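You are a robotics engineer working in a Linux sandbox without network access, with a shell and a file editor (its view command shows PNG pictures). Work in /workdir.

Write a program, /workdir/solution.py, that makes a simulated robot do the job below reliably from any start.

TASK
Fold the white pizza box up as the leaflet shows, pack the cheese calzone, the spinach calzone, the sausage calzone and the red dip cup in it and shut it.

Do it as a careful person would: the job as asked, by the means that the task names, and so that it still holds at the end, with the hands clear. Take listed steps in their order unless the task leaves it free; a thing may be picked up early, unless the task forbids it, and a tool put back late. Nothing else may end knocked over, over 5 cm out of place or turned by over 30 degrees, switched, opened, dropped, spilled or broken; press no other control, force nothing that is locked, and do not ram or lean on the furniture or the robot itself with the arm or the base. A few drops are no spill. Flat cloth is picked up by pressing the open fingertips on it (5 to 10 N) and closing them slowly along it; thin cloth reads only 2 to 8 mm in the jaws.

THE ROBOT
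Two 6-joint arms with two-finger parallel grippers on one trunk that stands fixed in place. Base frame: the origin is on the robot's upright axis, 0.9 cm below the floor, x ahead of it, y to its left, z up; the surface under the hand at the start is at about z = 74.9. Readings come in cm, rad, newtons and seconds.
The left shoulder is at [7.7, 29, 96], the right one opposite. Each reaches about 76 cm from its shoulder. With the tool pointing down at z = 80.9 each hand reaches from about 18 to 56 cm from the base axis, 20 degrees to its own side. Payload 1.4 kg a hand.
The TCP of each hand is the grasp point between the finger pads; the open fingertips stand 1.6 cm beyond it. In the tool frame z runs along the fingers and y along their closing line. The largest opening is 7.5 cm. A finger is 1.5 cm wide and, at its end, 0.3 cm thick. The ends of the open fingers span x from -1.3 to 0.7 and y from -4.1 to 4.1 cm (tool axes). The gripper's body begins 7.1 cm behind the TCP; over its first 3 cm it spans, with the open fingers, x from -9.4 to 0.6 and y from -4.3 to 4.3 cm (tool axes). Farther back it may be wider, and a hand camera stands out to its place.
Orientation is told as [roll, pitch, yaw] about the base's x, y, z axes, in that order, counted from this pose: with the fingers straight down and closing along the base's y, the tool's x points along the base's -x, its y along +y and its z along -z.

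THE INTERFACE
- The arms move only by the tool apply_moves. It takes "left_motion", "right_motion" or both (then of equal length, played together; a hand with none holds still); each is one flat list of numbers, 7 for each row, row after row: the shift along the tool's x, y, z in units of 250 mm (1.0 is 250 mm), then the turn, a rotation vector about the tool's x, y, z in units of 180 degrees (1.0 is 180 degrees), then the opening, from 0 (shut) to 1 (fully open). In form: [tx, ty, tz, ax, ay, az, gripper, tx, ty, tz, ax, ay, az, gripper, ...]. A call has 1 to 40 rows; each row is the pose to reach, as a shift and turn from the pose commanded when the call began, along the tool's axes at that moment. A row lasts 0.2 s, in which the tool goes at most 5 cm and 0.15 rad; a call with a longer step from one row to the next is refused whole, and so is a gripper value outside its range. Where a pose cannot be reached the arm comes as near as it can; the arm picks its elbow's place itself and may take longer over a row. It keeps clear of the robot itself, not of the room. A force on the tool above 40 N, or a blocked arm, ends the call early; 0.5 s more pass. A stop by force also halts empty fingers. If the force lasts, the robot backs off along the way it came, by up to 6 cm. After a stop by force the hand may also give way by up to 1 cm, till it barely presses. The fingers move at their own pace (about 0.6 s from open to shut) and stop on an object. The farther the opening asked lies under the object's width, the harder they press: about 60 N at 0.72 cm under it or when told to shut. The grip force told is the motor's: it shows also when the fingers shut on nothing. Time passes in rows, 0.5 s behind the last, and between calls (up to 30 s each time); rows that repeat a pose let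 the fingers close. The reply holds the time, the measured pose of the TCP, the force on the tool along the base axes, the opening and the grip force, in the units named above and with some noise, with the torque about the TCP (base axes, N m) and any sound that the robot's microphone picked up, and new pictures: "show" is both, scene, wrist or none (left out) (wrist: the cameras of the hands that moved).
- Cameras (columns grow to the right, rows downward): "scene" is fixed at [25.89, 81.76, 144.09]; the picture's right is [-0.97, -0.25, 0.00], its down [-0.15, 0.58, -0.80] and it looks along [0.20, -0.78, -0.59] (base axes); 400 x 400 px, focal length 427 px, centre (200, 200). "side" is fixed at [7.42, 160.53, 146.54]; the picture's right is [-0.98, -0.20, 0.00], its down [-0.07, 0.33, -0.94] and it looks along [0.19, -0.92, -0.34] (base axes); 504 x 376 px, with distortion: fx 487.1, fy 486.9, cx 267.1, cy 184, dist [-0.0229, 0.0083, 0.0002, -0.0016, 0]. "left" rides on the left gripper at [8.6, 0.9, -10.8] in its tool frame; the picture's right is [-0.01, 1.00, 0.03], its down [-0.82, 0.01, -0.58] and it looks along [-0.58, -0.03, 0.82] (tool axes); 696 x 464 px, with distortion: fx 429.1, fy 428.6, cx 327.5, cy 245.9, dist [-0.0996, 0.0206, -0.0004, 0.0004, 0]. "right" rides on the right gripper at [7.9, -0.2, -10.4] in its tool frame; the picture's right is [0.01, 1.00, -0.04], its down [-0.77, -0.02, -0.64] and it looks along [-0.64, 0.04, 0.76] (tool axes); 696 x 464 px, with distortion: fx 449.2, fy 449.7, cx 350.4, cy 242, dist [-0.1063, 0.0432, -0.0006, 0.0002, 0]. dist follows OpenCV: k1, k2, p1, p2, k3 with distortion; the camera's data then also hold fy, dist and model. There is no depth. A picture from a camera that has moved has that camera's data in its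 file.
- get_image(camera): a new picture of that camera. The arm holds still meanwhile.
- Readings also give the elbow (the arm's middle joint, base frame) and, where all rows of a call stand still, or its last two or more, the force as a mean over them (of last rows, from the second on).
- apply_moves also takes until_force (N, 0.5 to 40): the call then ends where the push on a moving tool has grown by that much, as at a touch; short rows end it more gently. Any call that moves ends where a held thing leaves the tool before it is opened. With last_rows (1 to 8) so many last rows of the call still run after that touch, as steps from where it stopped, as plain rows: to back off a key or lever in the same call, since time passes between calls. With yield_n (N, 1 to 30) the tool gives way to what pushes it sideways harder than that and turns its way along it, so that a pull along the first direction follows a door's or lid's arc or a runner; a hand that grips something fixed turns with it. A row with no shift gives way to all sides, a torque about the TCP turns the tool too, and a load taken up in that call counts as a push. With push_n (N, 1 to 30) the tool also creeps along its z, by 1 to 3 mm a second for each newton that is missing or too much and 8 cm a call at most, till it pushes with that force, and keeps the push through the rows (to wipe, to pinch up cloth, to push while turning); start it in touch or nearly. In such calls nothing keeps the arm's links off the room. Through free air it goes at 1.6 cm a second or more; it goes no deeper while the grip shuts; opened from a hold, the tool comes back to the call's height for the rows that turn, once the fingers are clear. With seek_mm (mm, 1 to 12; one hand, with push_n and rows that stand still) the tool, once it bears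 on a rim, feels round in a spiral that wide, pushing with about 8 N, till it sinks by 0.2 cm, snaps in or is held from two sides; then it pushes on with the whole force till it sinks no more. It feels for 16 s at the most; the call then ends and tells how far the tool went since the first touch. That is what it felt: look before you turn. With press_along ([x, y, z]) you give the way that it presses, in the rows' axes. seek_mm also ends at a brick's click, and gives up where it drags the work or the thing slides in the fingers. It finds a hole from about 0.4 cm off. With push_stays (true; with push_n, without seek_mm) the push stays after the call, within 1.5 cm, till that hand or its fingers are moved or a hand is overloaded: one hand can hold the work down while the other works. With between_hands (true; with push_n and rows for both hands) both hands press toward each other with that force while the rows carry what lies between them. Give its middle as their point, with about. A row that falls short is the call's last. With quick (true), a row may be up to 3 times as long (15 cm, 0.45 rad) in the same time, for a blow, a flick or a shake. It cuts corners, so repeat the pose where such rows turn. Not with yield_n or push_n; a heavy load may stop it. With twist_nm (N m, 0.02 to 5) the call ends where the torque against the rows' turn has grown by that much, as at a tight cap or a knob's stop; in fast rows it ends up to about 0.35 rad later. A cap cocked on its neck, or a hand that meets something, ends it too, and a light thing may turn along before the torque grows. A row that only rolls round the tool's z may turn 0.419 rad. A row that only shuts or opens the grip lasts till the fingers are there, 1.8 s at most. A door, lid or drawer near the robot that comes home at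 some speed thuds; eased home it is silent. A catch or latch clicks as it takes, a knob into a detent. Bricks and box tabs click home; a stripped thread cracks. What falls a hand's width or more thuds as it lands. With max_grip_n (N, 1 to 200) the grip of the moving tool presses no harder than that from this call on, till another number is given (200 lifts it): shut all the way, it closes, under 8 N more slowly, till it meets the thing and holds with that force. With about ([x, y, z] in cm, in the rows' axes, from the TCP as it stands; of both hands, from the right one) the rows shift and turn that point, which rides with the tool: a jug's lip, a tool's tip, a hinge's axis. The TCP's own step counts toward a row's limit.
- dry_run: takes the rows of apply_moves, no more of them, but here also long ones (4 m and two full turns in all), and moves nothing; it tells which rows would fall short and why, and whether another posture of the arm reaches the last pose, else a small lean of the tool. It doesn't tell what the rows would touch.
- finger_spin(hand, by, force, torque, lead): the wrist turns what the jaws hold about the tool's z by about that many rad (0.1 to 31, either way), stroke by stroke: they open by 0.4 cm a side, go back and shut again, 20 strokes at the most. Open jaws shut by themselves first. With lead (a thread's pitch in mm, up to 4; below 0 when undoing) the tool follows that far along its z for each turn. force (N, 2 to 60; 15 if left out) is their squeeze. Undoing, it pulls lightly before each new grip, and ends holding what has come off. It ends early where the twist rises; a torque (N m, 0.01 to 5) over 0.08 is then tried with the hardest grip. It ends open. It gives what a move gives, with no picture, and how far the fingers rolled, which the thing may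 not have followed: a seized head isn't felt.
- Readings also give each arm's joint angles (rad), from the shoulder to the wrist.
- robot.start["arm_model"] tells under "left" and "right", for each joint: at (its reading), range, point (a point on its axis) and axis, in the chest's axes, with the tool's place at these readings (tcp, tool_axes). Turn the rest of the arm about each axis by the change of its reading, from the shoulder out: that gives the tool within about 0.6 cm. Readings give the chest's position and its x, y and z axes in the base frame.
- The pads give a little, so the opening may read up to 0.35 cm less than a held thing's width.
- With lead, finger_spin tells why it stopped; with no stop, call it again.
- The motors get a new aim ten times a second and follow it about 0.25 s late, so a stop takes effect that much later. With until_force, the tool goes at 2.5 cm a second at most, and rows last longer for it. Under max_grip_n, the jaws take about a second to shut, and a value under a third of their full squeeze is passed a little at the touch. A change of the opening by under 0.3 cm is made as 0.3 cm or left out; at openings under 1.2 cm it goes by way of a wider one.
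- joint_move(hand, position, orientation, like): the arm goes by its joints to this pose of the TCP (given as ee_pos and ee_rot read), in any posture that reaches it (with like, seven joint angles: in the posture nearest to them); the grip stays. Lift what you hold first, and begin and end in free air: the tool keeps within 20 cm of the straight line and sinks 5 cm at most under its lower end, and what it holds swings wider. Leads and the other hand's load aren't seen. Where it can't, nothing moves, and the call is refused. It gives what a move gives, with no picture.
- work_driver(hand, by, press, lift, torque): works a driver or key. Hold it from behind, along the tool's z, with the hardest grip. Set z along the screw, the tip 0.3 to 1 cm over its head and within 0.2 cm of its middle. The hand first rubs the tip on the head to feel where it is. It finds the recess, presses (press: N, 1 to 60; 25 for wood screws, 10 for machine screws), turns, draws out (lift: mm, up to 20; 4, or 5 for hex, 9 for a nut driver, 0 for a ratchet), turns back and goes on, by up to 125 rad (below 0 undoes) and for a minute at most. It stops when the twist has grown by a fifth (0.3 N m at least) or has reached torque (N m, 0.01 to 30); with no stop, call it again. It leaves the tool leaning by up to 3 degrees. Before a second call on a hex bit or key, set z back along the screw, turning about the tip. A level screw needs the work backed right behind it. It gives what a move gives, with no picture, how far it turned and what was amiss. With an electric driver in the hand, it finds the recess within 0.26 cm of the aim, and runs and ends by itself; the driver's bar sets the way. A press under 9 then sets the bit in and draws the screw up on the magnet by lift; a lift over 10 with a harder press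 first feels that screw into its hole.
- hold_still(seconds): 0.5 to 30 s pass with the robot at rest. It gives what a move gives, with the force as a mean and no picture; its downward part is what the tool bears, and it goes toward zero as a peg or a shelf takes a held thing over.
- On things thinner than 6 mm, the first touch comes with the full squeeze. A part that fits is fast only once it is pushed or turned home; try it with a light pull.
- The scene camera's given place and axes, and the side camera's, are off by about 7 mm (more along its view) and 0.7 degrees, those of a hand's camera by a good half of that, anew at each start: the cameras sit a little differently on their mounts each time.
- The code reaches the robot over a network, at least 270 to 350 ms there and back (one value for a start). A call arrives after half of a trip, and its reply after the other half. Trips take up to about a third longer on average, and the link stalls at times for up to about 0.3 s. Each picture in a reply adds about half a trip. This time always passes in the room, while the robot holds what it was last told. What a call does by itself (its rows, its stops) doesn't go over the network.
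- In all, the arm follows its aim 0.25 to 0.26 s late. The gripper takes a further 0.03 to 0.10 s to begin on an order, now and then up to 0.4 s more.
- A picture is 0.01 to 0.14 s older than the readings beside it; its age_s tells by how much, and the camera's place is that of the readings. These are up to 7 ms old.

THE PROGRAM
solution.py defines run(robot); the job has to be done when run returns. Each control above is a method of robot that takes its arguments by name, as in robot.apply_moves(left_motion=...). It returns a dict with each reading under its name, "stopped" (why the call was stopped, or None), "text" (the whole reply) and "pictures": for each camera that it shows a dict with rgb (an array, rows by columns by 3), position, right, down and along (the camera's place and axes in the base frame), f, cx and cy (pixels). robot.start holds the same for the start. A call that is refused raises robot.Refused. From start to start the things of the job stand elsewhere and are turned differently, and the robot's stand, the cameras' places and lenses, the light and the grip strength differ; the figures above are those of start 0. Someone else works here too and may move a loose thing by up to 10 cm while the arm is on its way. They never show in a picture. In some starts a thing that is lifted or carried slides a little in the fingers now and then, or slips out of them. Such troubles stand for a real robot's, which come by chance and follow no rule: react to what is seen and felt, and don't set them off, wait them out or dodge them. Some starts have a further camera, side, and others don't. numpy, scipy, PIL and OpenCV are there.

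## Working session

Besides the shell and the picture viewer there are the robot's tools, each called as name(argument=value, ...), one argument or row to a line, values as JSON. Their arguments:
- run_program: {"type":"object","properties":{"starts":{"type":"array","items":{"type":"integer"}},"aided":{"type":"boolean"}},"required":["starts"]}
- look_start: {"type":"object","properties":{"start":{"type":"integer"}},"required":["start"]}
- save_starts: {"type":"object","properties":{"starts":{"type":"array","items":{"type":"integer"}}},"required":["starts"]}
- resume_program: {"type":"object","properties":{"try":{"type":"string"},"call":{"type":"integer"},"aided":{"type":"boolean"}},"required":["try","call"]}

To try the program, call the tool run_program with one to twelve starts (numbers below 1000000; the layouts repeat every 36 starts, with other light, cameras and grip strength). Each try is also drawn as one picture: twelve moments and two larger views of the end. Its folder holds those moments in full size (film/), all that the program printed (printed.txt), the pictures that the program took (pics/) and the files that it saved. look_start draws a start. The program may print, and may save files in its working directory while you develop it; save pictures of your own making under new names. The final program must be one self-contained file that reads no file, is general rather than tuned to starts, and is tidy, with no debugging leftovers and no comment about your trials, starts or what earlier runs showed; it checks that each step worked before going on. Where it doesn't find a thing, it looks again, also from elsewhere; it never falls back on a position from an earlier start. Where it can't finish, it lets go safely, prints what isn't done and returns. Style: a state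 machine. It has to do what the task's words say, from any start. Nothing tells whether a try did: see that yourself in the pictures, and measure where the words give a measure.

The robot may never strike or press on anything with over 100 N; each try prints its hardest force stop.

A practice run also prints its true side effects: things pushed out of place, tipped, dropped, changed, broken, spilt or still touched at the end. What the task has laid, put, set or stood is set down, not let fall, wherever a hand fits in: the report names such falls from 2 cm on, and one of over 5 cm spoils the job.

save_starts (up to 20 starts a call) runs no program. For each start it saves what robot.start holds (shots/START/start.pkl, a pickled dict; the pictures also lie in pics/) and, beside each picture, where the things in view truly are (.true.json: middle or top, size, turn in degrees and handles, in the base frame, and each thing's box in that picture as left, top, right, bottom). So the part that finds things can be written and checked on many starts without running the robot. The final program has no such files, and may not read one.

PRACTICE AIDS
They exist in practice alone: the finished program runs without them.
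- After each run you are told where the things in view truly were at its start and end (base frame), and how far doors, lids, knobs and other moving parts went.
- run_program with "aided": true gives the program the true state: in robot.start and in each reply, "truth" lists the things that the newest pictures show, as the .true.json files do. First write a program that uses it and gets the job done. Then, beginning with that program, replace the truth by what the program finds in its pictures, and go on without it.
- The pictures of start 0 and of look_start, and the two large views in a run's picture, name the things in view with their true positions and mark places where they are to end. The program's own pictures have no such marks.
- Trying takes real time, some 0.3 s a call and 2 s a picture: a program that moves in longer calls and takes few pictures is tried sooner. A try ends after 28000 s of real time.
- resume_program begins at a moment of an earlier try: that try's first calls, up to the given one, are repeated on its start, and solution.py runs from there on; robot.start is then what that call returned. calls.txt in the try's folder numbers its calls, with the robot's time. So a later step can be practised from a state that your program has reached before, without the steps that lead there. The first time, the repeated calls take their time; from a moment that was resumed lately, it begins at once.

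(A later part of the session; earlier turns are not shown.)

```bash
cd /workdir && cat dev/kin.py dev/cam.py dev/box.py dev/solid.py
```

```text
import numpy as np
from scipy.spatial.transform import Rotation as Rot

DOWN = np.diag([-1.0, 1.0, -1.0])
SIDE = {"left": 1.0, "right": -1.0}
X, Y, Z = np.eye(3)
TIP = np.array([0.1, 0.0, 1.5])
DEG = np.pi / 180


def unit(v):
    v = np.asarray(v, float)
    return v / np.linalg.norm(v)


def rot(v):
    """Rotation matrix of a rotation vector."""
    x, y, z = v
    a = np.sqrt(x * x + y * y + z * z)
    if a < 1e-12:
        return np.eye(3)
    k = np.array([[0, -z, y], [z, 0, -x], [-y, x, 0]]) / a
    return np.eye(3) + np.sin(a) * k + (1 - np.cos(a)) * (k @ k)


def spin(axis, angles):
    """Rotation matrices about one unit axis."""
    x, y, z = axis
    k = np.array([[0, -z, y], [z, 0, -x], [-y, x, 0]])
    a = np.asarray(angles)[..., None, None]
    return np.eye(3) + np.sin(a) * k + (1 - np.cos(a)) * (k @ k)


def rotvec(R):
    return Rot.from_matrix(R).as_rotvec()


def rz(a):
    return rot((0, 0, a))


def wrap(a):
    return (a + np.pi) % (2 * np.pi) - np.pi


def frame(R=None, p=(0, 0, 0)):
    T = np.eye(4)
    if R is not None:
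        T[:3, :3] = R
    T[:3, 3] = p
    return T


def inv(T):
    return frame(T[:3, :3].T, -T[:3, :3].T @ T[:3, 3])


def apply(T, P):
    return np.asarray(P, float) @ T[:3, :3].T + T[:3, 3]


def pose_of(pos, rpy):
    return frame(Rot.from_euler("xyz", rpy).as_matrix() @ DOWN, pos)


def rpy_of(T):
    return Rot.from_matrix(T[:3, :3] @ DOWN).as_euler("xyz")


def hinge(point, axis, angle):
    R = rot(np.asarray(axis, float) * angle)
    return frame(R, point - R @ point)


def shift(*p):
    return frame(None, p)


def between(A, B, t):
    return frame(A[:3, :3] @ rot(t * rotvec(A[:3, :3].T @ B[:3, :3])), A[:3, 3] + t * (B[:3, 3] - A[:3, 3]))


def apart(A, B):
    """Distance and angle between two poses."""
    return np.linalg.norm(A[:3, 3] - B[:3, 3]), np.arccos(np.clip((np.sum(A[:3, :3] * B[:3, :3]) - 1) / 2, -1, 1))


def cross(a, b):
    return np.array([a[1] * b[2] - a[2] * b[1], a[2] * b[0] - a[0] * b[2], a[0] * b[1] - a[1] * b[0]])


def aim(place, along, camera, point=TIP):
    """Tool pose that has its point at place, its fingers along one direction and its camera toward another."""
    z = unit(along)
    y = unit(cross(z, camera))
    R = np.array([cross(y, z), y, z]).T
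    return frame(R, np.asarray(place, float) - R @ point)


class Chain:
    """Kinematics of one arm. Angles are kept as for the right arm; the left one's are mirrored."""

    UPPER, FORE, LINK = 26.4, np.array([24.5, 6.0]), 7.4
    WRIST = np.array([-4.4, 0.0, -16.63])
    FLANGE = np.array([[0.0, 0, 1], [0, 1, 0], [-1, 0, 0]])
    LIVE = [0, 1, 3, 4, 5, 6]
    ZERO = np.array([0, 0, 0, 0, np.pi / 2, 0])

    def __init__(self, name, model):
        s = -SIDE[name]
        self.sign = np.array([s, 1, 1, 1, s, s])
        self.base = np.array([6.0, 30.0 * SIDE[name], 96.0])
        ends = self.sign * (np.array(model["range"])[self.LIVE].T - self.ZERO)
        self.low, self.high = ends.min(0), ends.max(0)

    def angles(self, reading):
        return self.sign * (np.array(reading)[self.LIVE] - self.ZERO)

    def reading(self, q):
        return np.insert(q * self.sign + self.ZERO, 2, 0.0)

    def joints(self, q):
        """Points on the six axes, the axes, and the tool's pose, for joint angles (.., 6)."""
        q = np.moveaxis(q, -1, 0)
        A = spin(Z, q[0])
        y = A[..., 1]
        shoulder = self.base + 2.0 * A[..., 0]
        elbow = shoulder + self.UPPER * (A @ spin(Y, q[1]))[..., 2]
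        B = A @ spin(Y, q[1] + q[2] - np.pi / 2)
        pitch = elbow + B @ (self.FORE[0], 0, self.FORE[1])
        C = B @ spin(Y, q[3])
        wrist = pitch + self.LINK * C[..., 0]
        D = C @ spin(Z, -q[4])
        T = np.zeros(q.shape[1:] + (4, 4))
        T[..., :3, :3] = D @ spin(X, q[5]) @ self.FLANGE
        T[..., :3, 3] = wrist - T[..., :3, :3] @ self.WRIST
        T[..., 3, 3] = 1
        points = np.stack([self.base + 0 * y, shoulder, elbow, pitch, wrist, wrist], -2)
        return points, np.stack([A[..., 2], y, y, y, -C[..., 2], D[..., 0]], -2), T

    def fk(self, q):
        return self.joints(q)[2]

    def jacobian(self, q):
        P, A, T = self.joints(q)
        return np.vstack([np.cross(A, T[:3, 3] - P).T, A.T])

    def ik(self, T):
        """Joint angles for tool poses (.., 4, 4), and how far (rad) they stay inside their ranges."""
        R = T[..., :3, :3]
        x, y, z = np.moveaxis(T[..., :3, 3] + R @ self.WRIST - self.base, -1, 0)
        q0 = np.arctan2(y, x)
        M = R @ self.FLANGE.T
        c, s = np.cos(q0)[..., None], np.sin(q0)[..., None]
        ahead, aside = c * M[..., 0, :] + s * M[..., 1, :], c * M[..., 1, :] - s * M[..., 0, :]
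        phi = np.arctan2(-M[..., 2, 0], ahead[..., 0])
        r = np.hypot(x, y) - 2.0 - self.LINK * np.cos(phi)
        h = z + self.LINK * np.sin(phi)
        fore = np.hypot(*self.FORE)
        c = (r * r + h * h - self.UPPER ** 2 - fore ** 2) / (2 * self.UPPER * fore)
        bend = np.arccos(np.clip(c, -1, 1))
        q1 = np.arctan2(r, h) - np.arctan2(fore * np.sin(bend), self.UPPER + fore * np.cos(bend))
        q2 = bend + np.arctan2(self.FORE[1], self.FORE[0])
        q = np.stack([q0, q1, q2, wrap(phi - q1 - q2 + np.pi / 2), -np.arcsin(np.clip(aside[..., 0], -1, 1)),
                      np.arctan2(-aside[..., 2], aside[..., 1])], -1)
        straight = np.where(c < 1, bend - 0.3, 0.7 - c)
        return q, np.minimum(np.minimum(q - self.low, self.high - q).min(-1), straight)
import copy

import cv2


class Shot:
    """A picture with its lens and the camera's pose (columns: right, down, along)."""

    def __init__(self, pic, camera, read=None):
        self.rgb = np.ascontiguousarray(pic["rgb"])
        self.K = np.array([[pic["f"], 0, pic["cx"] - 0.5], [0, pic.get("fy", pic["f"]), pic["cy"] - 0.5], [0, 0, 1]])
        self.dist = np.array(pic.get("dist", np.zeros(5)), float)
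        u, _, vt = np.linalg.svd(np.array([pic["right"], pic["down"], pic["along"]], float).T)
        self.T = frame(u @ vt, pic["position"])
        self.size = np.array(self.rgb.shape[1::-1])
        self.grey = cv2.cvtColor(self.rgb, cv2.COLOR_RGB2GRAY).astype(np.float32)
        self.light = np.log(cv2.GaussianBlur(self.grey, (0, 0), 0.7) + 40)
        self.hidden = np.zeros_like(self.grey)
        self.camera, self.read = camera, self.T if read is None else read
        self.mount = inv(self.read) @ self.T

    def hide(self, spheres, margin):
        """Marks what these spheres cover."""
        C = apply(inv(self.T), spheres[:, :3])
        for (u, v), c, r in zip(self.pixels(C), C, spheres[:, 3] + margin):
            if c[2] > r + 2 and np.hypot(*c[:2]) < 1.25 * c[2] + r:
                cv2.circle(self.hidden, (int(u), int(v)), int(self.K[0, 0] * r * np.linalg.norm(c) / c[2] ** 2), 1, -1)

    def hide_block(self, T, low, high):
        P = apply(T, np.stack(np.meshgrid(*np.linspace(low, high, 6).T), -1).reshape(-1, 3))
        uv = self.project(P)
        uv = uv[(np.abs(uv - self.size / 2) < 1.3 * self.K[0, 0]).all(1)]
        if len(uv) > 2:
            cv2.fillConvexPoly(self.hidden, cv2.convexHull(uv.astype(np.int32)), 1)

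    def pixels(self, C):
        """Pixels of points given in the camera's own frame; far outside for what is out of view."""
        z = np.maximum(C[..., 2], 1e-3)
        x, y = C[..., 0] / z, C[..., 1] / z
        k1, k2, p1, p2, k3 = self.dist
        r = np.minimum(x * x + y * y, 1.6)
        s = 1 + r * (k1 + r * (k2 + r * k3))
        u = x * s + 2 * p1 * x * y + p2 * (r + 2 * x * x)
        v = y * s + p1 * (r + 2 * y * y) + 2 * p2 * x * y
        uv = np.stack([self.K[0, 0] * u + self.K[0, 2], self.K[1, 1] * v + self.K[1, 2]], -1)
        return np.where(C[..., 2:] > 0.5, np.clip(uv, -9e3, 9e3), -9e3)

    def project(self, P, T=None):
        return self.pixels(apply(inv(self.T if T is None else T), P))

    def rays(self, uv, T=None):
        xy = cv2.undistortPoints(np.asarray(uv, float).reshape(-1, 1, 2), self.K, self.dist)[:, 0]
        return np.c_[xy, np.ones(len(xy))] @ (self.T if T is None else T)[:3, :3].T

    def on_level(self, uv, z, T=None):
        T = self.T if T is None else T
        d = self.rays(uv, T)
        return T[:3, 3] + d * ((z - T[2, 3]) / np.minimum(d[:, 2], -1e-3))[:, None]

    def inside(self, uv, margin=2):
        return ((uv > margin) & (uv < self.size - 1 - margin)).all(-1)


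def sample(image, uv):
    uv = np.asarray(uv, np.float32)
    return cv2.remap(image, uv[..., 0], uv[..., 1], cv2.INTER_LINEAR, borderMode=cv2.BORDER_REPLICATE)
CARD = 0.28


def both(half):
    """An outline that is symmetric in x, from its half at x > 0 (listed by rising y)."""
    return half + [(-x, y) for x, y in half[::-1]]


def _panels():
    """name: (parent, point on the crease, crease axis, outline), all on the flat blank."""
    P = {
        "base": (None, (0, 0), (1, 0), both([(10.16, -10.66), (10.16, 10.66)])),
        "front": ("base", (0, -10.66), (-1, 0), both([(10.3, -15.97), (10.3, -10.66)])),
        "rim": ("front", (0, -15.97), (-1, 0), both([(10.0, -16.65), (10.0, -15.97)])),
        "inner": ("rim", (0, -16.65), (-1, 0), both([(4.0, -21.92), (4.15, -22.2), (7.25, -22.2),
                                                     (7.4, -21.92), (9.7, -21.92), (9.95, -16.65)])),
        "back": ("base", (0, 10.66), (1, 0), both([(10.16, 10.66), (10.16, 15.96)])),
        "lid": ("back", (0, 15.96), (1, 0), both([(9.7, 15.96), (9.7, 36.26)])),
        "flap": ("lid", (0, 36.26), (1, 0), both([(9.15, 36.26), (7.95, 40.72)])),
    }
    side = [(10.16, -10.32), (15.48, -10.32), (15.48, 10.32), (10.16, 10.32)]
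    ear = [(10.45, 10.32), (15.28, 10.32), (15.28, 14.35), (14.25, 16.3), (10.45, 16.3)]
    wing = [(9.7, 16.7), (10.6, 16.85), (11.5, 17.35), (12.4, 18.3), (13.25, 19.6), (14.12, 21.45),
            (14.12, 33.9), (9.7, 35.45)]
    for s, tag in ((1, "+"), (-1, "-")):
        P["side" + tag] = ("base", (10.16 * s, 0), (0, -s), [(x * s, y) for x, y in side][::s])
        P["wing" + tag] = ("lid", (9.7 * s, 0), (0, -s), [(x * s, y) for x, y in wing][::s])
        for e, end in ((1, "back ear"), (-1, "front ear")):
            P[end + tag] = ("side" + tag, (0, 10.32 * e), (e, 0), [(x * s, y * e) for x, y in ear][::s * e])
    return {n: (a, np.r_[p, 0.0], np.r_[d, 0.0], np.array(o)) for n, (a, p, d, o) in P.items()}


PANELS = _panels()
SLOTS = [np.array([(3.8, -10.25), (7.4, -10.25), (7.4, -9.8), (3.8, -9.8)]) - (dx, 0) for dx in (0, 11.2)]


def unfold(angles):
    """Pose of each panel (flat blank -> box frame) for these crease angles, in degrees."""
    T = {}
    for name, (parent, point, axis, _) in PANELS.items():
        T[name] = T[parent] @ hinge(point, axis, np.radians(angles.get(name, 0.0))) if parent else np.eye(4)
    return T


def within(outline, P):
    """Which of the points P (.., 2) lie inside the outline."""
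    x, y = P[..., 0], P[..., 1]
    hit = np.zeros(x.shape, bool)
    for (ax, ay), (bx, by) in zip(outline, np.roll(outline, -1, 0)):
        if ay != by:
            hit ^= ((ay > y) != (by > y)) & (x < ax + (y - ay) * (bx - ax) / (by - ay))
    return hit


def rim_points(outline, step, inset=0.35):
    """Points along an anticlockwise outline, with their outward normals."""
    P, N = [], []
    for a, b in zip(outline, np.roll(outline, -1, 0)):
        length = np.linalg.norm(b - a)
        if length > 2 * inset:
            t = (b - a) / length
            for s in np.linspace(inset, length - inset, max(1, int(length / step))):
                P.append(a + t * s)
                N.append((t[1], -t[0]))
    return np.array(P), np.array(N)


def crease(name, angles={}):
    """Frame on a panel's crease, in the box frame: x runs on from the parent panel, y along the crease."""
    parent, point, axis, _ = PANELS[name]
    return unfold(angles)[parent] @ frame(np.array([cross(Z, axis), -axis, Z]).T, point)


def family(name):
    """The panel and all that hang on it."""
    out = [name]
    for n, (parent, *_) in PANELS.items():
        if parent in out:
            out.append(n)
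    return out


def bent(degrees):
    """The turn of a panel about its crease, in the crease's frame."""
    return frame(rot((0, -degrees * DEG, 0)))


def depth_of(name):
    """How far a panel reaches from its crease."""
    _, point, axis, outline = PANELS[name]
    return ((outline - point[:2]) @ cross(Z, axis)[:2]).max()


def box_blocks(B, angles):
    return {n: (B @ T, np.r_[PANELS[n][3].min(0), -CARD / 2], np.r_[PANELS[n][3].max(0), CARD / 2])
            for n, T in unfold(angles).items()}
from scipy.spatial.distance import cdist


def _finger():
    """Spheres (x, y outward from the pad, z, radius) that fill one finger."""
    S = []
    for z, back, thick in ((1.3, -0.4, 0.3), (0.8, -0.8, 0.34), (0.1, -1.3, 0.45), (-0.8, -2.2, 0.65), (-1.9, -3.3, 0.9),
                           (-3.2, -4.9, 1.3), (-4.6, -7.5, 1.7), (-6.0, -9.4, 2.2)):
        r = thick / 2
        S += [(x, r, z, r) for x in np.linspace(0.7 - r, back + r, int((0.7 - back) / (1.4 * thick)) + 2)]
    return np.array(S)


FINGER = _finger()
PALM = np.array([(-4.4, 0, z, 3.0) for z in (-11.0, -13.5, -16.0, -18.5)]
                + [(x, y, -8.1, 1.2) for x in (-8.3, -5.7, -3.1, -0.5) for y in (-3.3, -1.1, 1.1, 3.3)]
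                + [(x, 0, -12.3, 0.7) for x in (0.0, 2.0, 4.0, 6.0)] + [(8.8, 0, -11.6, 2.0), (-8.3, 0, -10, 1.5)])


def hand_spheres(width):
    """Spheres of the whole hand in the tool frame, the fingers first."""
    one = FINGER + (0, width / 2, 0, 0)
    return np.vstack([one, one * (1, -1, 1, 1), PALM])


def arm_spheres(chain, q, width):
    """Spheres (.., n, 4) of the hand, the upper arm, the forearm and the wrist, in the base frame."""
    P, A, T = chain.joints(q)
    shoulder, elbow, pitch, wrist = (P[..., k:k + 1, :] for k in range(1, 5))
    across, up = A[..., 1:2, :], -A[..., 4:5, :]
    hand = hand_spheres(width)
    knee = elbow + 0.057 * (pitch - elbow) - 0.231 * np.cross(across, pitch - elbow)
    t = np.linspace(0, 1, 7)[:, None]
    centres = np.concatenate([hand[:, :3] @ np.swapaxes(T[..., :3, :3], -1, -2) + T[..., None, :3, 3],
                              shoulder + t[1:] * (elbow - shoulder), knee + t * (pitch - knee),
                              wrist + 6.5 * up, pitch + 3.0 * up + 0.3 * (wrist - pitch)], -2)
    radii = np.r_[hand[:, 3], [4.0] * 7, [3.4] * 5, 3.8, 3.6, 3.0]
    return np.concatenate([centres, radii[:, None] + 0 * centres[..., :1]], -1)


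BULK = np.r_[np.tile(FINGER[:, 2] < -2.5, 2), np.ones(len(PALM) + 15, bool)]


def gap_between(A, B):
    """Least distance of the spheres A (.., n, 4) from the spheres B (m, 4)."""
    d = (cdist(A[..., :3].reshape(-1, 3), B[:, :3]) - B[:, 3]).min(1)
    return (d.reshape(A.shape[:-1]) - A[..., 3]).min(-1)


class Blocks:
    """Obstacles as turned blocks, each given as (pose, low corner, high corner)."""

    def __init__(self, blocks):
        self.R = np.array([T[:3, :3] for T, _, _ in blocks])
        self.middle = np.array([apply(T, np.add(a, b) / 2) for T, a, b in blocks])
        self.half = np.array([np.subtract(b, a) / 2 for _, a, b in blocks])

    def gap(self, S):
        """Least distance of the spheres (.., n, 4) from the blocks."""
        P, least = S[..., :3].reshape(-1, 3), np.inf
        for R, middle, half in zip(self.R, self.middle, self.half):
            d = np.abs((P - middle) @ R) - half
            out = np.maximum(d, 0)
            deep = np.minimum(np.maximum(np.maximum(d[:, 0], d[:, 1]), d[:, 2]), 0)
            least = np.minimum(least, np.sqrt(np.einsum("ij,ij->i", out, out)) + deep)
        return (least.reshape(S.shape[:-1]) - S[..., 3]).min(-1)


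TRUNK = [(np.eye(4), (-8, -45, 79), (18, 45, 88.3)), (np.eye(4), (-8, -7, 0), (8, 7, 81)),
         (np.eye(4), (-3, -3, 80), (3, 3, 200))]
```

```bash
cd /workdir && cat dev/see.py
```

```text
from scipy.optimize import least_squares

NAMES = list(PANELS)


def _pieces():
    """Short pieces of the blank's edges: panel number, sample points and outward normal."""
    out = []
    for k, outline in [(k, PANELS[n][3]) for k, n in enumerate(NAMES)] + [(0, slot[::-1]) for slot in SLOTS]:
        for a, b in zip(outline, np.roll(outline, -1, 0)):
            length = np.linalg.norm(b - a)
            if length > 1.2:
                t = np.r_[b - a, 0] / length
                along = np.linspace(0.3, length - 0.3, 7 * int(length / 3.8 + 1)).reshape(-1, 7, 1)
                out += [(k, np.r_[a, 0] + t * s, cross(t, Z)) for s in along]
    return [np.array(v) for v in zip(*out)]


def _is_cut(k, point):
    """Whether this point of a panel's outline lies on a cut edge rather than on a crease."""
    creases = [n for n, p in PANELS.items() if p[0] and NAMES[k] in (n, p[0])]
    return all(abs(apply(inv(crease(n)), point)[0]) > 0.01 for n in creases)


OWNER, EDGE, OUTWARD = _pieces()
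CUT = np.array([_is_cut(k, piece[3]) for k, piece in zip(OWNER, EDGE)])


def panel_poses(angles):
    return np.array(list(unfold(angles).values()))


def first_hit(U, eye, rays):
    """Number of the panel that each ray meets first (or -1), and after how many of its lengths."""
    best, which = np.full(len(rays), np.inf), np.full(len(rays), -1)
    for k, T in enumerate(U):
        e, d = apply(inv(T), eye), rays @ T[:3, :3]
        t = (np.sign(e[2]) * CARD / 2 - e[2]) / (d[:, 2] + 1e-12)
        near = np.nonzero((t > 0) & (t < best))[0]
        near = near[within(PANELS[NAMES[k]][3], e + t[near, None] * d[near])]
        best[near], which[near] = t[near], k
    return which, best


class Outline:
    """The edges of the box that a camera should see from the pose C (box frame)."""

    def __init__(self, shot, C, angles):
        U, eye = panel_poses(angles), C[:3, 3]
        facing = np.sign(np.einsum("ki,ki->k", eye - U[:, :3, 3], U[:, :3, 2]))
        faces = U[:, :3, 2] * facing[:, None]
        local = EDGE + (facing[OWNER] * CARD / 2)[:, None, None] * Z
        R = U[OWNER, :3, :3]
        P = np.einsum("kij,knj->kni", R, local) + U[OWNER, None, :3, 3]
        uv = shot.project(P, C)
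        run = uv[:, -1] - uv[:, 0]
        length = np.linalg.norm(run, axis=1) + 1e-9
        normal = run[:, ::-1] * (1, -1) / length[:, None]
        outward, sight = np.einsum("kij,kj->ki", R, OUTWARD), P[:, 3] - eye
        normal *= np.sign(((shot.project(P[:, 3] + 0.1 * outward, C) - uv[:, 3]) * normal).sum(1))[:, None]
        distance = np.linalg.norm(sight, axis=1)
        # A cut edge that faces the camera shows its flutes as a dark band, this many pixels off the face's edge.
        band = ((shot.project(P[:, 3] - faces[OWNER] * CARD / 2, C) - uv[:, 3]) * normal).sum(1)
        band *= CUT & ((outward * sight).sum(1) < 0) & (np.abs(band) > 0.7) & (P[:, 3, 2] > 1)
        probes = np.clip(uv[:, ::3] + np.multiply.outer((-2.5, 2.5), normal)[:, :, None], -50, shot.size + 50)
        (own, behind), depth = (v.reshape(2, -1, 3) for v in first_hit(U, eye, shot.rays(probes, C)))
        faced = (own == OWNER[:, None]).all(1)
        alike = ((behind >= 0) & (np.einsum("kni,ki->kn", faces[behind], faces[OWNER]) > 0.97)).any(1)
        bare = (depth > (P[:, ::3] - eye) @ C[:3, 2] - 0.5).all((0, 2))
        keep = (((faced & ~alike) | (bare & (band != 0))) & (length > 5)
                & (shot.inside(uv, 4) & (sample(shot.hidden, uv) < 0.5)).all(1))
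        self.owner, self.local, self.points, self.cut = OWNER[keep], local[keep, 3], P[keep], CUT[keep]
        self.uv, self.normal, self.band, self.faced = uv[keep], normal[keep], band[keep], faced[keep]
        self.bright = ((behind < 0).all(1) & (faces[OWNER, 2] > 0.85))[keep]
        self.noise = np.hypot(0.5, np.where(self.bright, 0.05, 0.14) * shot.K[0, 0] / distance[keep])

    def responses(self, shot, reach):
        """The step in brightness and the depth of a dark band across each piece, from -reach to reach pixels."""
        s = np.arange(-reach - 8, reach + 9)
        S = (self.uv[:, :, None] + self.normal[:, None, None] * s[:, None]).reshape(-1, len(s), 2)
        v = sample(shot.light, S).reshape(-1, 7, len(s))
        shown = (shot.inside(S) & (sample(shot.hidden, S) < 0.5)).reshape(v.shape)[..., 8:-8]

        def at(offset):
            return np.take_along_axis(v, np.arange(8, len(s) - 8) + np.reshape(offset, (-1, 1, 1)), 2)

        d = np.sort((at(-2) + at(-1) - at(1) - at(2)) * shown / 2, 1)
        falling, rising = d[:, 1:4].mean(1), -d[:, 3:6].mean(1)
        wide = np.minimum(np.abs(self.band) + 2, 8).astype(int)
        dark = np.sort((np.minimum(at(-wide), at(wide)) - at(0)) * shown, 1)[:, :5].mean(1)
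        return np.where(self.bright[:, None], falling, np.maximum(falling, rising)), dark

    def candidates(self, shot, reach):
        """For each piece, the offsets of the edges found near it and their odds against chance."""
        found = []
        for step, dark, bright, band, faced in zip(*self.responses(shot, reach), self.bright, self.band, self.faced):
            kinds = [(step, 0, *((0.14, 400) if bright else (0.08, 25 if band else 80)))] * int(faced)
            kinds += [(dark, band, np.clip(0.12 * abs(band), 0.08, 0.25), 600)] * int(band != 0)
            offsets, odds = [], []
            for d, off, full, best in kinds:
                k = 1 + np.nonzero((d[1:-1] > np.maximum(d[:-2], 0.02)) & (d[1:-1] >= d[2:]))[0]
                offsets.append(k - reach - off + 0.5 * (d[k - 1] - d[k + 1]) / (d[k - 1] - 2 * d[k] + d[k + 1]))
                odds.append(best * np.minimum(d[k] / full, 1) ** 2)
            found.append((np.concatenate(offsets), np.concatenate(odds)))
        return found


def match(J, noise, candidates, mean, P, beam=40):
    """Picks at most one candidate for each piece so that all agree. Gives estimate, covariance, evidence, picks."""
    x, P, score, picks = mean[None], P[None], np.zeros(1), np.zeros((1, len(J)), bool)
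    for k in sorted(range(len(J)), key=lambda k: (-candidates[k][1].max(initial=0), k * 0.618 % 1)):
        offset, odds = candidates[k]
        gain = P @ J[k]
        var = gain @ J[k] + noise[k] ** 2
        miss = offset - (x @ J[k])[:, None]
        gains = np.log(odds) - (miss ** 2 / var[:, None] + np.log(2 * np.pi * var)[:, None]) / 2
        table = score[:, None] + np.c_[gains, np.where((gains.max(1, initial=0) > 0) & (var < 2 * noise[k] ** 2), -99, 0)]
        h, c = np.unravel_index(np.argsort(-table, None)[:beam], table.shape)
        used = c < len(offset)
        K = gain[h] * (used / var[h])[:, None]
        x = x[h] + K * np.c_[miss, np.zeros(len(x))][h, c, None]
        P, score, picks = P[h] - K[:, :, None] * gain[h, None], table[h, c], picks[h]
        picks[:, k] = used
    return x[0], P[0], score[0], picks[0]


def nudged(T, twist):
    return frame(rot(twist[3:6]) @ T[:3, :3], T[:3, 3] + twist[:3])


def fit_box(shot, B, carrier, angles, doubt, S):
    """Fits the box to a picture: a small move of the camera's carrier (covariance S) and changes of the angles."""
    mount, free = inv(carrier) @ shot.T, [n for n in NAMES if doubt[n] > 0]
    prior = np.diag(np.r_[np.zeros(6), [doubt[n] ** 2 for n in free]])
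    prior[:6, :6] = S
    small = np.r_[[1e-2] * 3, [1e-4] * 3, [1e-2] * len(free)]

    def state(x):
        return inv(B) @ nudged(carrier, x) @ mount, {**angles, **{n: angles[n] + d for n, d in zip(free, x[6:])}}

    x, P = np.zeros(len(prior)), prior
    for _ in range(3):
        seen = Outline(shot, *state(x))
        if len(seen.uv) < 2:
            return None

        def offsets(x):
            C, a = state(x)
            T = panel_poses(a)[seen.owner]
            return (shot.project(np.einsum("kij,kj->ki", T[:, :3, :3], seen.local) + T[:, :3, 3], C) * seen.normal).sum(1)

        J = (np.array([offsets(x + d) for d in np.diag(small)]) - offsets(x)).T / small
        reach = int(np.clip(3 * np.sqrt(np.einsum("ki,ij,kj->k", J, P + 0.1 * prior, J).max()) + 5, 8, 130))
        candidates = seen.candidates(shot, reach)
        step, P, evidence, picks = match(J, seen.noise, candidates, -x, prior)
        x = x + step
        if np.abs(J @ step).max() < 2:
            break
    due = np.where(seen.bright | (np.abs(seen.band) > 1), 2.0, 0.7)
    each = [(np.log(odds / (2.5 * noise)) - ((offsets - at) / noise) ** 2 / 2).max(initial=-least)
            for (offsets, odds), at, noise, least in zip(candidates, J @ step, seen.noise, due)]
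    support = dict(zip(NAMES, np.bincount(seen.owner, each * seen.cut, len(NAMES))))
    return dict(move=x[:6], cov=P[:6, :6], angles=state(x)[1], doubt=dict(zip(free, np.sqrt(np.diag(P)[6:]))),
                evidence=evidence - due @ ~picks, share=(due @ picks + 4) / (due.sum() + 4), support=support, seen=seen, picks=picks)


class Errors:
    """How a true pose differs from the one read: linear in weights that the filter learns."""

    WAVES = np.random.default_rng(1).normal(size=(12, 12)) * np.r_[[1 / 22] * 3, [0.6] * 9]

    def __init__(self, chain=None):
        self.chain = chain
        self.weights = np.zeros(21 + 12 * len(self.WAVES) if chain else 6)

    def basis(self, T):
        if not self.chain:
            return np.diag([0.8] * 3 + [0.011] * 3)
        J, R, none = self.chain.jacobian(self.chain.ik(T)[0]), T[:3, :3], np.zeros((3, 3))
        phase = self.WAVES @ np.r_[T[:3, 3], R.ravel()]
        waves = np.r_[np.cos(phase), np.sin(phase)] / np.sqrt(len(phase))
        return np.hstack([np.r_[0 * J[:3], J[3:]] * 0.04, J * 0.008, np.r_[R, none] * 0.3, np.r_[np.eye(3), none] * 0.4,
                          np.r_[none, R] * 0.01, np.kron(waves, np.diag([0.25] * 3 + [0.007] * 3))])

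    def true(self, T):
        return nudged(T, self.basis(T) @ self.weights)

    def read(self, T):
        return nudged(T, -self.basis(nudged(T, -self.basis(T) @ self.weights)) @ self.weights)


class Belief:
    """The box's place and crease angles, and the errors of the arms and the scene camera (a Kalman filter)."""

    SLACK = np.diag([0.07] * 3 + [0.003] * 3) ** 2

    def __init__(self, errors):
        self.errors = errors
        ends = np.cumsum([4] + [len(e.weights) for e in errors.values()])
        self.part = {n: slice(a, b) for n, a, b in zip(errors, ends, ends[1:])}
        self.P = np.eye(ends[-1])
        self.B = shift(0, 0, 74.3)
        self.angles, self.doubt = dict.fromkeys(NAMES, 0.0), dict.fromkeys(NAMES, 0.0)

    def loosen(self, cm, degrees):
        self.P[[0, 1, 3], [0, 1, 3]] += np.square([cm, cm, degrees * DEG])

    def link(self, camera, read):
        """How the state moves the camera's carrier against the box."""
        H = np.zeros((6, len(self.P)))
        H[:3, :3], H[:, 3] = -np.eye(3), -np.r_[cross(Z, read[:3, 3] - self.B[:3, 3]), Z]
        H[:, self.part[camera]] = self.errors[camera].basis(read)
        return H, H @ self.P @ H.T + self.SLACK * (0.01 if camera == "scene" else 1)

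    def fit(self, shot, angles=None):
        S = self.link(shot.camera, shot.read)[1]
        return fit_box(shot, self.B, self.place(shot), angles or self.angles, self.doubt, S)

    def place(self, shot):
        """Gives the picture its true pose, as far as that is known, and returns that of its carrier."""
        carrier = self.errors[shot.camera].true(shot.read)
        shot.T = carrier @ shot.mount
        return carrier

    def learn(self, shot, fit):
        H, S = self.link(shot.camera, shot.read)
        K = np.linalg.solve(S, H @ self.P).T
        self.correct(K @ fit["move"], K @ (S - fit["cov"]) @ K.T)
        self.angles.update(fit["angles"])
        self.doubt.update({n: max(d, 1.5) for n, d in fit["doubt"].items()})
        self.place(shot)

    def correct(self, change, gain):
        self.P -= (gain + gain.T) / 2
        self.B = frame(rz(change[3]) @ self.B[:3, :3], self.B[:3, 3] + change[:3])
        for name, e in self.errors.items():
            e.weights = e.weights + change[self.part[name]]


def search_box(shot, B, angles, span, turn):
    """The box's most likely poses within span (cm) and turn (degrees) of B, by its edges in a distant picture."""
    gx, gy = (cv2.Sobel(shot.light, cv2.CV_32F, *d) / 8 * (shot.hidden < 0.5) for d in ((1, 0), (0, 1)))
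    size, way = np.minimum(np.hypot(gx, gy) / 0.05, 1), np.arctan2(-gy, -gx)
    maps = [size * (np.cos(way - k * np.pi / 8) > 0.94) for k in range(16)]
    maps = np.array([cv2.GaussianBlur(cv2.dilate(m, np.ones((5, 5))), (0, 0), 1.5) for m in maps])
    maps = np.concatenate([maps - maps.mean(0), 0.6 * (np.maximum(maps, np.roll(maps, 8, 0)) - 2 * maps.mean(0))])
    maps[:, [0, -1]] = maps[:, :, [0, -1]] = 0
    grid = np.arange(-span, span + 0.1, 1.25)
    moves = np.array([(x, y, 0) for x in grid for y in grid])
    bare = copy.copy(shot)
    bare.hidden, bare.inside = 0 * shot.hidden, lambda uv, margin: True
    found = []
    for a in np.arange(-turn, turn + 0.1, 3):
        T = B @ frame(rz(a * DEG))
        seen = Outline(bare, inv(T) @ shot.T, angles)
        uv = shot.project(apply(T, seen.points[:, ::3]) + moves[:, None, None])
        run = (uv[:, :, 2] - uv[:, :, 0]) @ (1, 1j)
        normal = run * (seen.normal @ (1, 1j)) / ((seen.uv[:, -1] - seen.uv[:, 0]) @ (1, 1j))
        u, v = np.moveaxis(np.clip(np.rint(uv[:, :, 1]), 0, shot.size - 1).astype(int), -1, 0)
        score = maps[np.rint(np.angle(normal) * 8 / np.pi).astype(int) % 16 + 16 * ~seen.bright, v, u] @ seen.faced
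        found.append((score.max(), shift(*moves[score.argmax()]) @ T))
    peaks = [f for k, f in enumerate(found) if f[0] == max(g[0] for g in found[max(k - 2, 0):k + 3])]
    return [T for _, T in sorted(peaks, key=lambda f: -f[0])[:4]]


def find_tip(shot, grey, place):
    """Pixel of a dark fingertip that is expected at this place of the tool frame, or None."""
    near, ahead = shot.pixels(apply(inv(shot.mount), [place, place + (0.4, 0, 0.6)]))
    d = unit(ahead - near)
    n = np.array([-d[1], d[0]])
    a, b = np.meshgrid(np.arange(-60, 40, 0.5), np.arange(-45, 45, 0.5), indexing="ij")
    g = sample(grey, near + a[..., None] * d + b[..., None] * n)
    dark, bright = np.percentile(g[:10], 12), np.percentile(g[-60:], 30)
    if bright < dark + 50:
        return None
    mask = cv2.morphologyEx((g < (dark + bright) / 2).astype(np.uint8), cv2.MORPH_OPEN, np.ones((5, 5), np.uint8))
    labels = cv2.connectedComponents(mask)[1]
    if not labels[0].any():
        return None
    mask = labels == np.bincount(labels[0][labels[0] > 0]).argmax()
    top = np.nonzero(mask.any(1))[0].max()
    if not 8 < top < 190 or mask[top - 8].sum() > 34:
        return None
    return near + (a[top, 0] + 0.25) * d + b[top - 4][mask[top - 4]].mean() * n


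def tool_offset(shots):
    """Where the open fingers stand against where the camera's data put them, from several pictures, or None."""
    shot, grey = shots[0], np.max([s.grey for s in shots], 0)
    tips = np.array([(0.7, 3.85, 1.35), (0.7, -3.85, 1.35)])
    found = [find_tip(shot, grey, p) for p in tips]
    if found[0] is None or found[1] is None:
        return None
    fit = least_squares(lambda x: (shot.pixels(apply(inv(shot.mount), tips + x)) - found).ravel(), np.zeros(3))
    return shift(*fit.x) if np.abs(fit.fun).max() < 3.5 else None
```

```bash
cd /workdir && cat dev/arm.py dev/cell.py dev/dev.py dev/log.py
```

```text
class Fault(Exception):
    """A step did not go as planned."""


class Arm:
    """Moves one arm. Poses are true ones; the motors' friction and the reading's error are allowed for."""

    DEAD = np.array([0.0055, 0.0055, 0.0035, 0.018, 0.017, 0.013])
    SAG = np.array([0, 0.004, 0.0025, 0.001, 0, 0])
    STIFF = np.array([80.0, 80, 80, 15, 10, 10])

    def __init__(self, cell, name):
        self.cell, self.name = cell, name
        self.chain = Chain(name, cell.robot.start["arm_model"][name])
        self.err = Errors(self.chain)
        self.offset = np.eye(4)
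        self.trim = np.zeros((2, 6))
        self.update(cell.robot.start)
        self.grip = self.width / 7.5
        self.restart()

    def restart(self):
        self.cmd, self.goal = self.read.copy(), self.q.copy()
        self.way, self.load = np.zeros(6), np.zeros(6)

    def resume(self):
        """A stop cancels the commands of both arms; one that was pressing takes its push up again."""
        before, self.cmd = self.cmd, self.read.copy()
        if self.load.any():
            self.send([between(self.cmd, before, 0.5), before])

    def accept(self):
        """Takes the place where the arm has got to as its goal."""
        self.goal = self.q.copy()

    def update(self, reply):
        if self.name + "_ee_pos" in reply:
            self.read = pose_of(reply[self.name + "_ee_pos"], reply[self.name + "_ee_rot"])
            self.q = self.chain.ik(self.read)[0]
            self.width = reply[self.name + "_grip_width"]
            self.squeeze = reply[self.name + "_gripper_force"]
            self.force = np.array(reply[self.name + "_contact_force"])

    @property
    def other(self):
        return self.cell.arms["left" if self.name == "right" else "right"]

    def pose(self):
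        return self.err.true(self.read) @ self.offset

    def reading(self, T):
        """What is read when the tool truly stands at T."""
        return self.err.read(T @ inv(self.offset))

    def spheres(self):
        return arm_spheres(self.chain, self.chain.ik(self.pose())[0], self.width)

    def aims(self, Q, push=(0, 0, 0), spot=TIP):
        """Poses to command for these joint angles, so that the tool's spot pushes with that force."""
        out, before = [], self.load
        for k, q in enumerate(Q):
            way = np.clip(self.way + (q - self.goal) / 0.003, -1, 1)
            full = np.r_[push, cross(self.chain.fk(q)[:3, :3] @ spot, push)]
            load = before + (full - before) * min(1, (k + 1) / min(len(Q), 3))
            # Under a hard push the motors take up their friction slowly, or the force read jumps.
            n = int(np.abs(way - self.way)[:3].max() / 0.6) + 1 if np.linalg.norm(push) > 10 else 1
            for t in np.arange(1, n + 1) / n:
                p, w, f = (a + t * (b - a) for a, b in ((self.goal, q), (self.way, way), (self.load, load)))
                J = self.chain.jacobian(p)
                friction = w * (self.DEAD + 0.00055 * np.abs(J[2])) + ((1 - w) * self.trim[0] + (1 + w) * self.trim[1]) / 2
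                out.append(self.chain.fk(p + friction - self.SAG + J.T @ f / 100 / self.STIFF))
            self.goal, self.way, self.load = q, way, load
        return out

    def join(self, aims):
        """Fills in aims where a step would be too long for one row."""
        out = []
        for A, B in zip([self.cmd] + aims, aims):
            d, a = apart(A, B)
            n = int(max(d / 4.8, a / 0.145)) + 1
            out += [between(A, B, (i + 1) / n) for i in range(n)]
        return out

    def send(self, aims, width=None, hold=1, loose=False, **options):
        """Plays the aims. The opening goes to width (cm), or through a list of widths."""
        aims = self.join(aims + [aims[-1] if aims else self.cmd] * hold)
        grips = np.atleast_1d(self.grip if width is None else np.divide(width, 7.5))
        grips = np.interp(np.arange(len(aims)), np.linspace(0, max(len(aims) - hold - 1, 1), len(grips)), grips)
        show = options.pop("show", "none")
        for k in range(0, len(aims), 40):
            rows = []
            for T, self.grip in zip(aims[k:k + 40], grips[k:]):
                D = inv(self.cmd) @ T
                rows += [*(D[:3, 3] / 25), *(rotvec(D[:3, :3]) / np.pi), self.grip]
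            reply = self.cell.call("apply_moves", **{self.name + "_motion": [float(v) for v in rows]},
                                   show=show if k + 40 >= len(aims) else "none", **options)
            self.cmd = T
            if reply["stopped"]:
                self.other.resume()
            if "held thing left" in (reply["stopped"] or "") and loose:
                self.cmd = self.read.copy()
                done = int(reply["stopped"].split("row ")[1].split()[0])
                rest = aims[min(k + done, len(aims) - 1):]
                return self.send(rest, grips[min(k + done, len(aims) - 1):] * 7.5, 0, loose, show=show, **options)
            if reply["stopped"] or "out of reach" in reply["text"]:
                self.restart()
                raise Fault(f"{self.name} arm: " + (reply["stopped"] or reply["text"].split("out of reach")[1][:150]))
        return reply

    def line(self, poses, step=1.5, turn=0.1, push=(0, 0, 0), spot=TIP, **options):
        """Straight lines through the poses."""
        path, A = [], self.chain.fk(self.goal)
        for T in np.reshape(poses, (-1, 4, 4)):
            B = self.reading(T)
            d, a = apart(A, B)
            n = int(max(d / step, a / turn) - 1e-6) + 1
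            path += [between(A, B, (i + 1) / n) for i in range(n)]
            A = B
        Q, room = self.chain.ik(np.array(path))
        if room.min() < 0.0:
            raise Fault(f"{self.name} arm: the way is out of its range {Q[room.argmin()].round(2)}")
        return self.send(self.aims(Q, push, spot), **options)

    def jaws(self, width, rows=3, **options):
        return self.send([], width, rows, **options)

    def adapt(self, rate):
        """Learns each joint's friction, in the way that it last went, from how far it stayed short."""
        short = np.clip(self.goal - self.q, -0.02, 0.02) * (np.abs(self.way) > 0.9)
        self.trim[(self.way > 0).astype(int), range(6)] += rate * short

    def settle(self, within=0.15, tries=3):
        """In free air, takes out what the arm has stayed short of its goal."""
        for _ in range(tries):
            d, a = apart(self.read, self.chain.fk(self.goal))
            if d < within and a < 0.015:
                break
            self.adapt(0.9)
            short = self.goal - self.q
            self.way = np.where(np.abs(short) > 0.003, np.sign(short), self.way)
            self.send(self.aims([self.goal]))

    def go(self, T, width=None, **options):
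        """Goes to a pose through free air."""
        end, room = self.chain.ik(self.reading(T))
        if room < 0:
            raise Fault(f"{self.name} arm: the pose is out of its range {end.round(2)}")
        gap = self.cell.gauge(self, max(self.width, width or 0))
        self.trim *= 0.5
        Q = [q for a, b in self.route(self.goal, end, gap) for q in self.steps(a, b, 3.4, 0.115)]
        return self.send(self.aims(Q), width, **options)

    def steps(self, a, b, step, turn):
        T = self.chain.fk(np.linspace(a, b, 5))
        d, w = np.max([apart(A, B) for A, B in zip(T, T[1:])], 0) * 4
        return np.linspace(a, b, int(max(d / step, w / turn)) + 2)[1:]

    def route(self, start, end, gap):
        """Legs in joint space that keep clear of everything; the ends may lie closer than the rest."""
        ends = [(self.chain.fk(q), min(gap(q) - 0.3, 2.5)) for q in (start, end)]

        def clear(a, b):
            Q = self.steps(a, b, 1.5, 0.08)
            P = self.chain.fk(Q)[:, :3, 3]
            need = np.min([g + 0.2 * np.linalg.norm(P - T[:3, 3], axis=1) for T, g in ends], 0)
            return (gap(Q) > np.minimum(need, 2.5)).all()

        def raised(q, T):
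            ways = [T @ shift(0, 0, -back) for back in (0, 4)]
            Q, room = self.chain.ik(np.array([shift(0, 0, up) @ A for up in (5, 10) for A in ways]))
            return [p for p in Q[room > 0.05] if clear(q, p)]

        if clear(start, end):
            return [(start, end)]
        trees = [[[q]] + [[q, p] for p in raised(q, T)] for q, (T, _) in zip((start, end), ends)]
        for a in trees[0]:
            for b in trees[1]:
                if clear(a[-1], b[-1]):
                    return list(zip(a + b[::-1], (a + b[::-1])[1:]))
        rng = np.random.default_rng(0)
        for k in range(1500):
            target = np.clip(start + (end - start) * rng.random() + rng.normal(0, 0.6, 6),
                             self.chain.low + 0.1, self.chain.high - 0.1)
            joined = []
            for tree in trees[::1 if k % 2 else -1]:
                near = min(tree, key=lambda p: np.linalg.norm(p[-1] - target))
                if not joined:
                    target = near[-1] + (target - near[-1]) * min(1, 0.7 / np.linalg.norm(target - near[-1]))
                if self.chain.ik(self.chain.fk(target))[1] < 0.05 or not clear(near[-1], target):
                    break
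                tree.append(near + [target])
                joined.append(tree)
            if len(joined) == 2:
                nodes, legs = trees[0][-1] + trees[1][-1][-2::-1], []
                while len(nodes) > 1:
                    far = next(j for j in range(len(nodes) - 1, 0, -1) if j == 1 or clear(nodes[0], nodes[j]))
                    legs.append((nodes[0], nodes[far]))
                    nodes = nodes[far:]
                return legs
        raise Fault(f"{self.name} arm: no free way")
import itertools


class Cell:
    """The robot and what it knows of the things before it."""

    def __init__(self, robot):
        self.robot = robot
        self.arms = {name: Arm(self, name) for name in SIDE}
        self.box = Belief({"scene": Errors(), **{name: arm.err for name, arm in self.arms.items()}})
        self.things = {}
        self.take(robot.start)

    @property
    def B(self):
        return self.box.B

    @property
    def ang(self):
        return self.box.angles

    @property
    def table(self):
        return self.B[2, 3] - CARD / 2

    def call(self, control, **arguments):
        return self.take(getattr(self.robot, control)(**arguments))

    def take(self, reply):
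        for arm in self.arms.values():
            arm.update(reply)
        self.fresh = [self.shot(p, c) for c, p in (reply.get("pictures") or {}).items() if c in self.box.errors]
        return reply

    def shot(self, picture, camera):
        shot = Shot(picture, camera, self.arms[camera].read if camera in SIDE else None)
        self.box.place(shot)
        for name, arm in self.arms.items():
            shot.hide(arm.spheres(), 0.4 if name == camera else 1.0)
        shot.hide_block(*TRUNK[0])
        return shot

    def snap(self, camera):
        self.call("get_image", camera=camera)
        return self.fresh[0]

    def study(self, shots=None):
        """Learns from the pictures that agree with the box as it is known; tells whether all did."""
        good = True
        for shot in self.fresh if shots is None else shots:
            fit = self.box.fit(shot)
            if fit and fit["evidence"] > 12 and fit["share"] > 0.6:
                self.box.learn(shot, fit)
            elif fit and fit["share"] <= 0.6:
                good = False
            self.noted(shot, fit)
        return good

    def noted(self, shot, fit):
        pass

    def find_box(self, around, span, turn, others=()):
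        """Searches the scene picture for the box; the other pictures help to choose."""
        shot, trials = self.snap("scene"), []
        for T in search_box(shot, around, self.ang, span, turn):
            trial = copy.deepcopy(self.box)
            trial.B, evidence = T, 0
            trial.loosen(2, 3)
            for s in (shot, *others):
                fit = trial.fit(s)
                if fit:
                    trial.learn(s, fit)
                    evidence += fit["evidence"]
            trials.append((evidence, T))
        evidence, T = max(trials, key=lambda t: t[0])
        if evidence < 50:
            raise Fault("the box is not in sight")
        self.box.B = T
        self.box.loosen(2, 3)
        self.study([shot, *others])

    def measure(self, name, low, high, shots=None):
        """Finds the angle of a crease between these bounds."""
        shots = [s for s in shots or self.fresh if s.camera in SIDE]
        self.box.doubt[name] = 5.0

        def evidence(a):
            return sum(fit["evidence"] for fit in (self.box.fit(s, {**self.ang, name: a}) for s in shots) if fit)

        self.ang[name] = max(np.linspace(low, high, int((high - low) / 7) + 2), key=evidence)
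        self.study(shots)
        return self.ang[name]

    def fixed(self):
        return TRUNK + list(self.things.values())

    def gauge(self, arm, width):
        """A function that tells how far the arm, at given joint angles, stays from everything."""
        blocks = Blocks(self.fixed() + list(box_blocks(self.B, self.ang).values()))
        other = arm.other.spheres()[BULK]

        def gap(q):
            S = arm_spheres(arm.chain, q, width)
            own = np.linalg.norm(S[..., -17:-16, :3] - S[..., -15:-3, :3], axis=-1) - S[..., -15:-3, 3] - 2
            return np.min([blocks.gap(S), (S[..., 2] - S[..., 3]).min(-1) - self.table,
                           gap_between(S[..., BULK, :], other) - 0.5, own.min(-1)], 0)

        return gap

    def park(self, arm, **options):
        s = SIDE[arm.name]
        arm.go(pose_of([27, 44 * s, 97], [0, -0.15, 0.5 * s]), 7.5, **options)
TRUE = {'right side': 'side+', 'left side': 'side-', 'front wall': 'front', 'wall top': 'rim', 'inner wall': 'inner', 'back wall': 'back', 'lid': 'lid', 'lid flap': 'flap',
        'right lid wing': 'wing+', 'left lid wing': 'wing-', 'right front ear': 'front ear+', 'left front ear': 'front ear-', 'right back ear': 'back ear+', 'left back ear': 'back ear-'}
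MOCK = False; VERB = 0
def short(n): return n.replace('front ear', 'fe').replace('back ear', 'be')


class Dev(Cell):
    """Development only: keeps the truth beside the belief."""
    def take(s, o):
        if not hasattr(s, 'tru'): s.tru = {n: 0.0 for n in PANELS}; s.tthings = {}
        T = {t['name']: t for t in o.get('truth', [])}; s.seen = {}
        for k, v in TRUE.items():
            if 'white pizza box ' + k in T: s.seen[v] = s.tru[v] = T['white pizza box ' + k]['now']
        for n, t in T.items():
            if 'pizza' not in n and 'size' in t: s.tthings[n] = (frame(rz(t['yaw'] * DEG), t['centre']), -np.array(t['size']) / 2, np.array(t['size']) / 2)
        s.b = T.get('white pizza box', getattr(s, 'b', None))
        for l in o.get('text', '').split('\n'):
            if 'sound' in l or 'hear' in l or 'click' in l: print('   ##', l)
        return super().take(o)
    def noted(s, shot, fit):
        if fit and (VERB or fit['share'] < .7): print('  look', s.robot.n, shot.camera, round(fit['evidence']), round(fit['share'], 2), fit['move'][:3].round(2))
    def say(s, tag, *arms, only=None):
        print(f'[{s.robot.n}]', tag, *[f'{short(k)}={v:.0f}' + (f'({s.ang[k]:.0f})' if abs(s.ang[k] - v) > 2.5 and not only else '') for k, v in sorted(s.seen.items()) if (abs(v) > 1.5 if only is None else k in only)],
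              *[f'| {a.name[0]} {apply(inv(s.B) @ a.pose(), TIP).round(1)} F{(s.B[:3,:3].T@a.force).round(0)} w{a.width}' for a in arms], '|', *s.b['centre'][:2], s.b['yaw'], s.b['tilt'] or '')
    def dump(s):
        import pickle
        d = {k: v for k, v in s.__dict__.items() if k not in ('robot', 'arms', 'box', 'fresh')}
        pickle.dump(({n: {k: v for k, v in a.__dict__.items() if k not in ('cell', 'chain', 'err')} for n, a in s.arms.items()}, {n: e.weights for n, e in s.box.errors.items()},
                     {k: v for k, v in s.box.__dict__.items() if k != 'errors'}, d), open(f'state{s.robot.n}.pkl', 'wb'))
        print('dump', s.robot.n)
    def load(s):
        import pickle, base64
        A, E, K, d = pickle.loads(base64.b64decode(BLOB)); s.__dict__.update(d); s.box.__dict__.update(K); s.robot.n = BLOB_N
        for n in A: s.arms[n].__dict__.update(A[n])
        for n in E: s.box.errors[n].weights = E[n]
import pickle as _pk, cv2 as _cv, time as _time


class Logged:
    """Development only: records every call and reply."""
    def __init__(s, robot):
        s._r = robot; s.start = robot.start; s.Refused = robot.Refused; s.log = []; s.n = 0; s.tag = ''
        s._add('start', {}, robot.start)
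    def _add(s, name, kw, o):
        d = {k: v for k, v in o.items() if k not in ('pictures',)}
        d['pictures'] = {}
        for c, p in (o.get('pictures') or {}).items():
            p = dict(p); p['png'] = _cv.imencode('.png', p.pop('rgb')[:, :, ::-1])[1]; d['pictures'][c] = p
        s.log.append(dict(n=s.n, call=name, kw=kw, out=d, tag=s.tag))
    def note(s, **kw): s.log[-1].setdefault('note', {}).update(kw)
    def save(s): _pk.dump(s.log, open('log.pkl', 'wb'))
    def __getattr__(s, name):
        f = getattr(s._r, name)
        def g(**kw):
            o = f(**kw); s.n += 1; s._add(name, kw, o); return o
        return g


def run(robot):
    import traceback
    r = Logged(robot)
    t = _time.process_time()
    try:
        main(r)
    except Exception:
        print(*[l for l in traceback.format_exc().split("\n") if l.strip(" ~^")][-9:],sep="\n")
    r.save()
    print('calls', r.n, 'cpu', round(_time.process_time() - t, 1))
```

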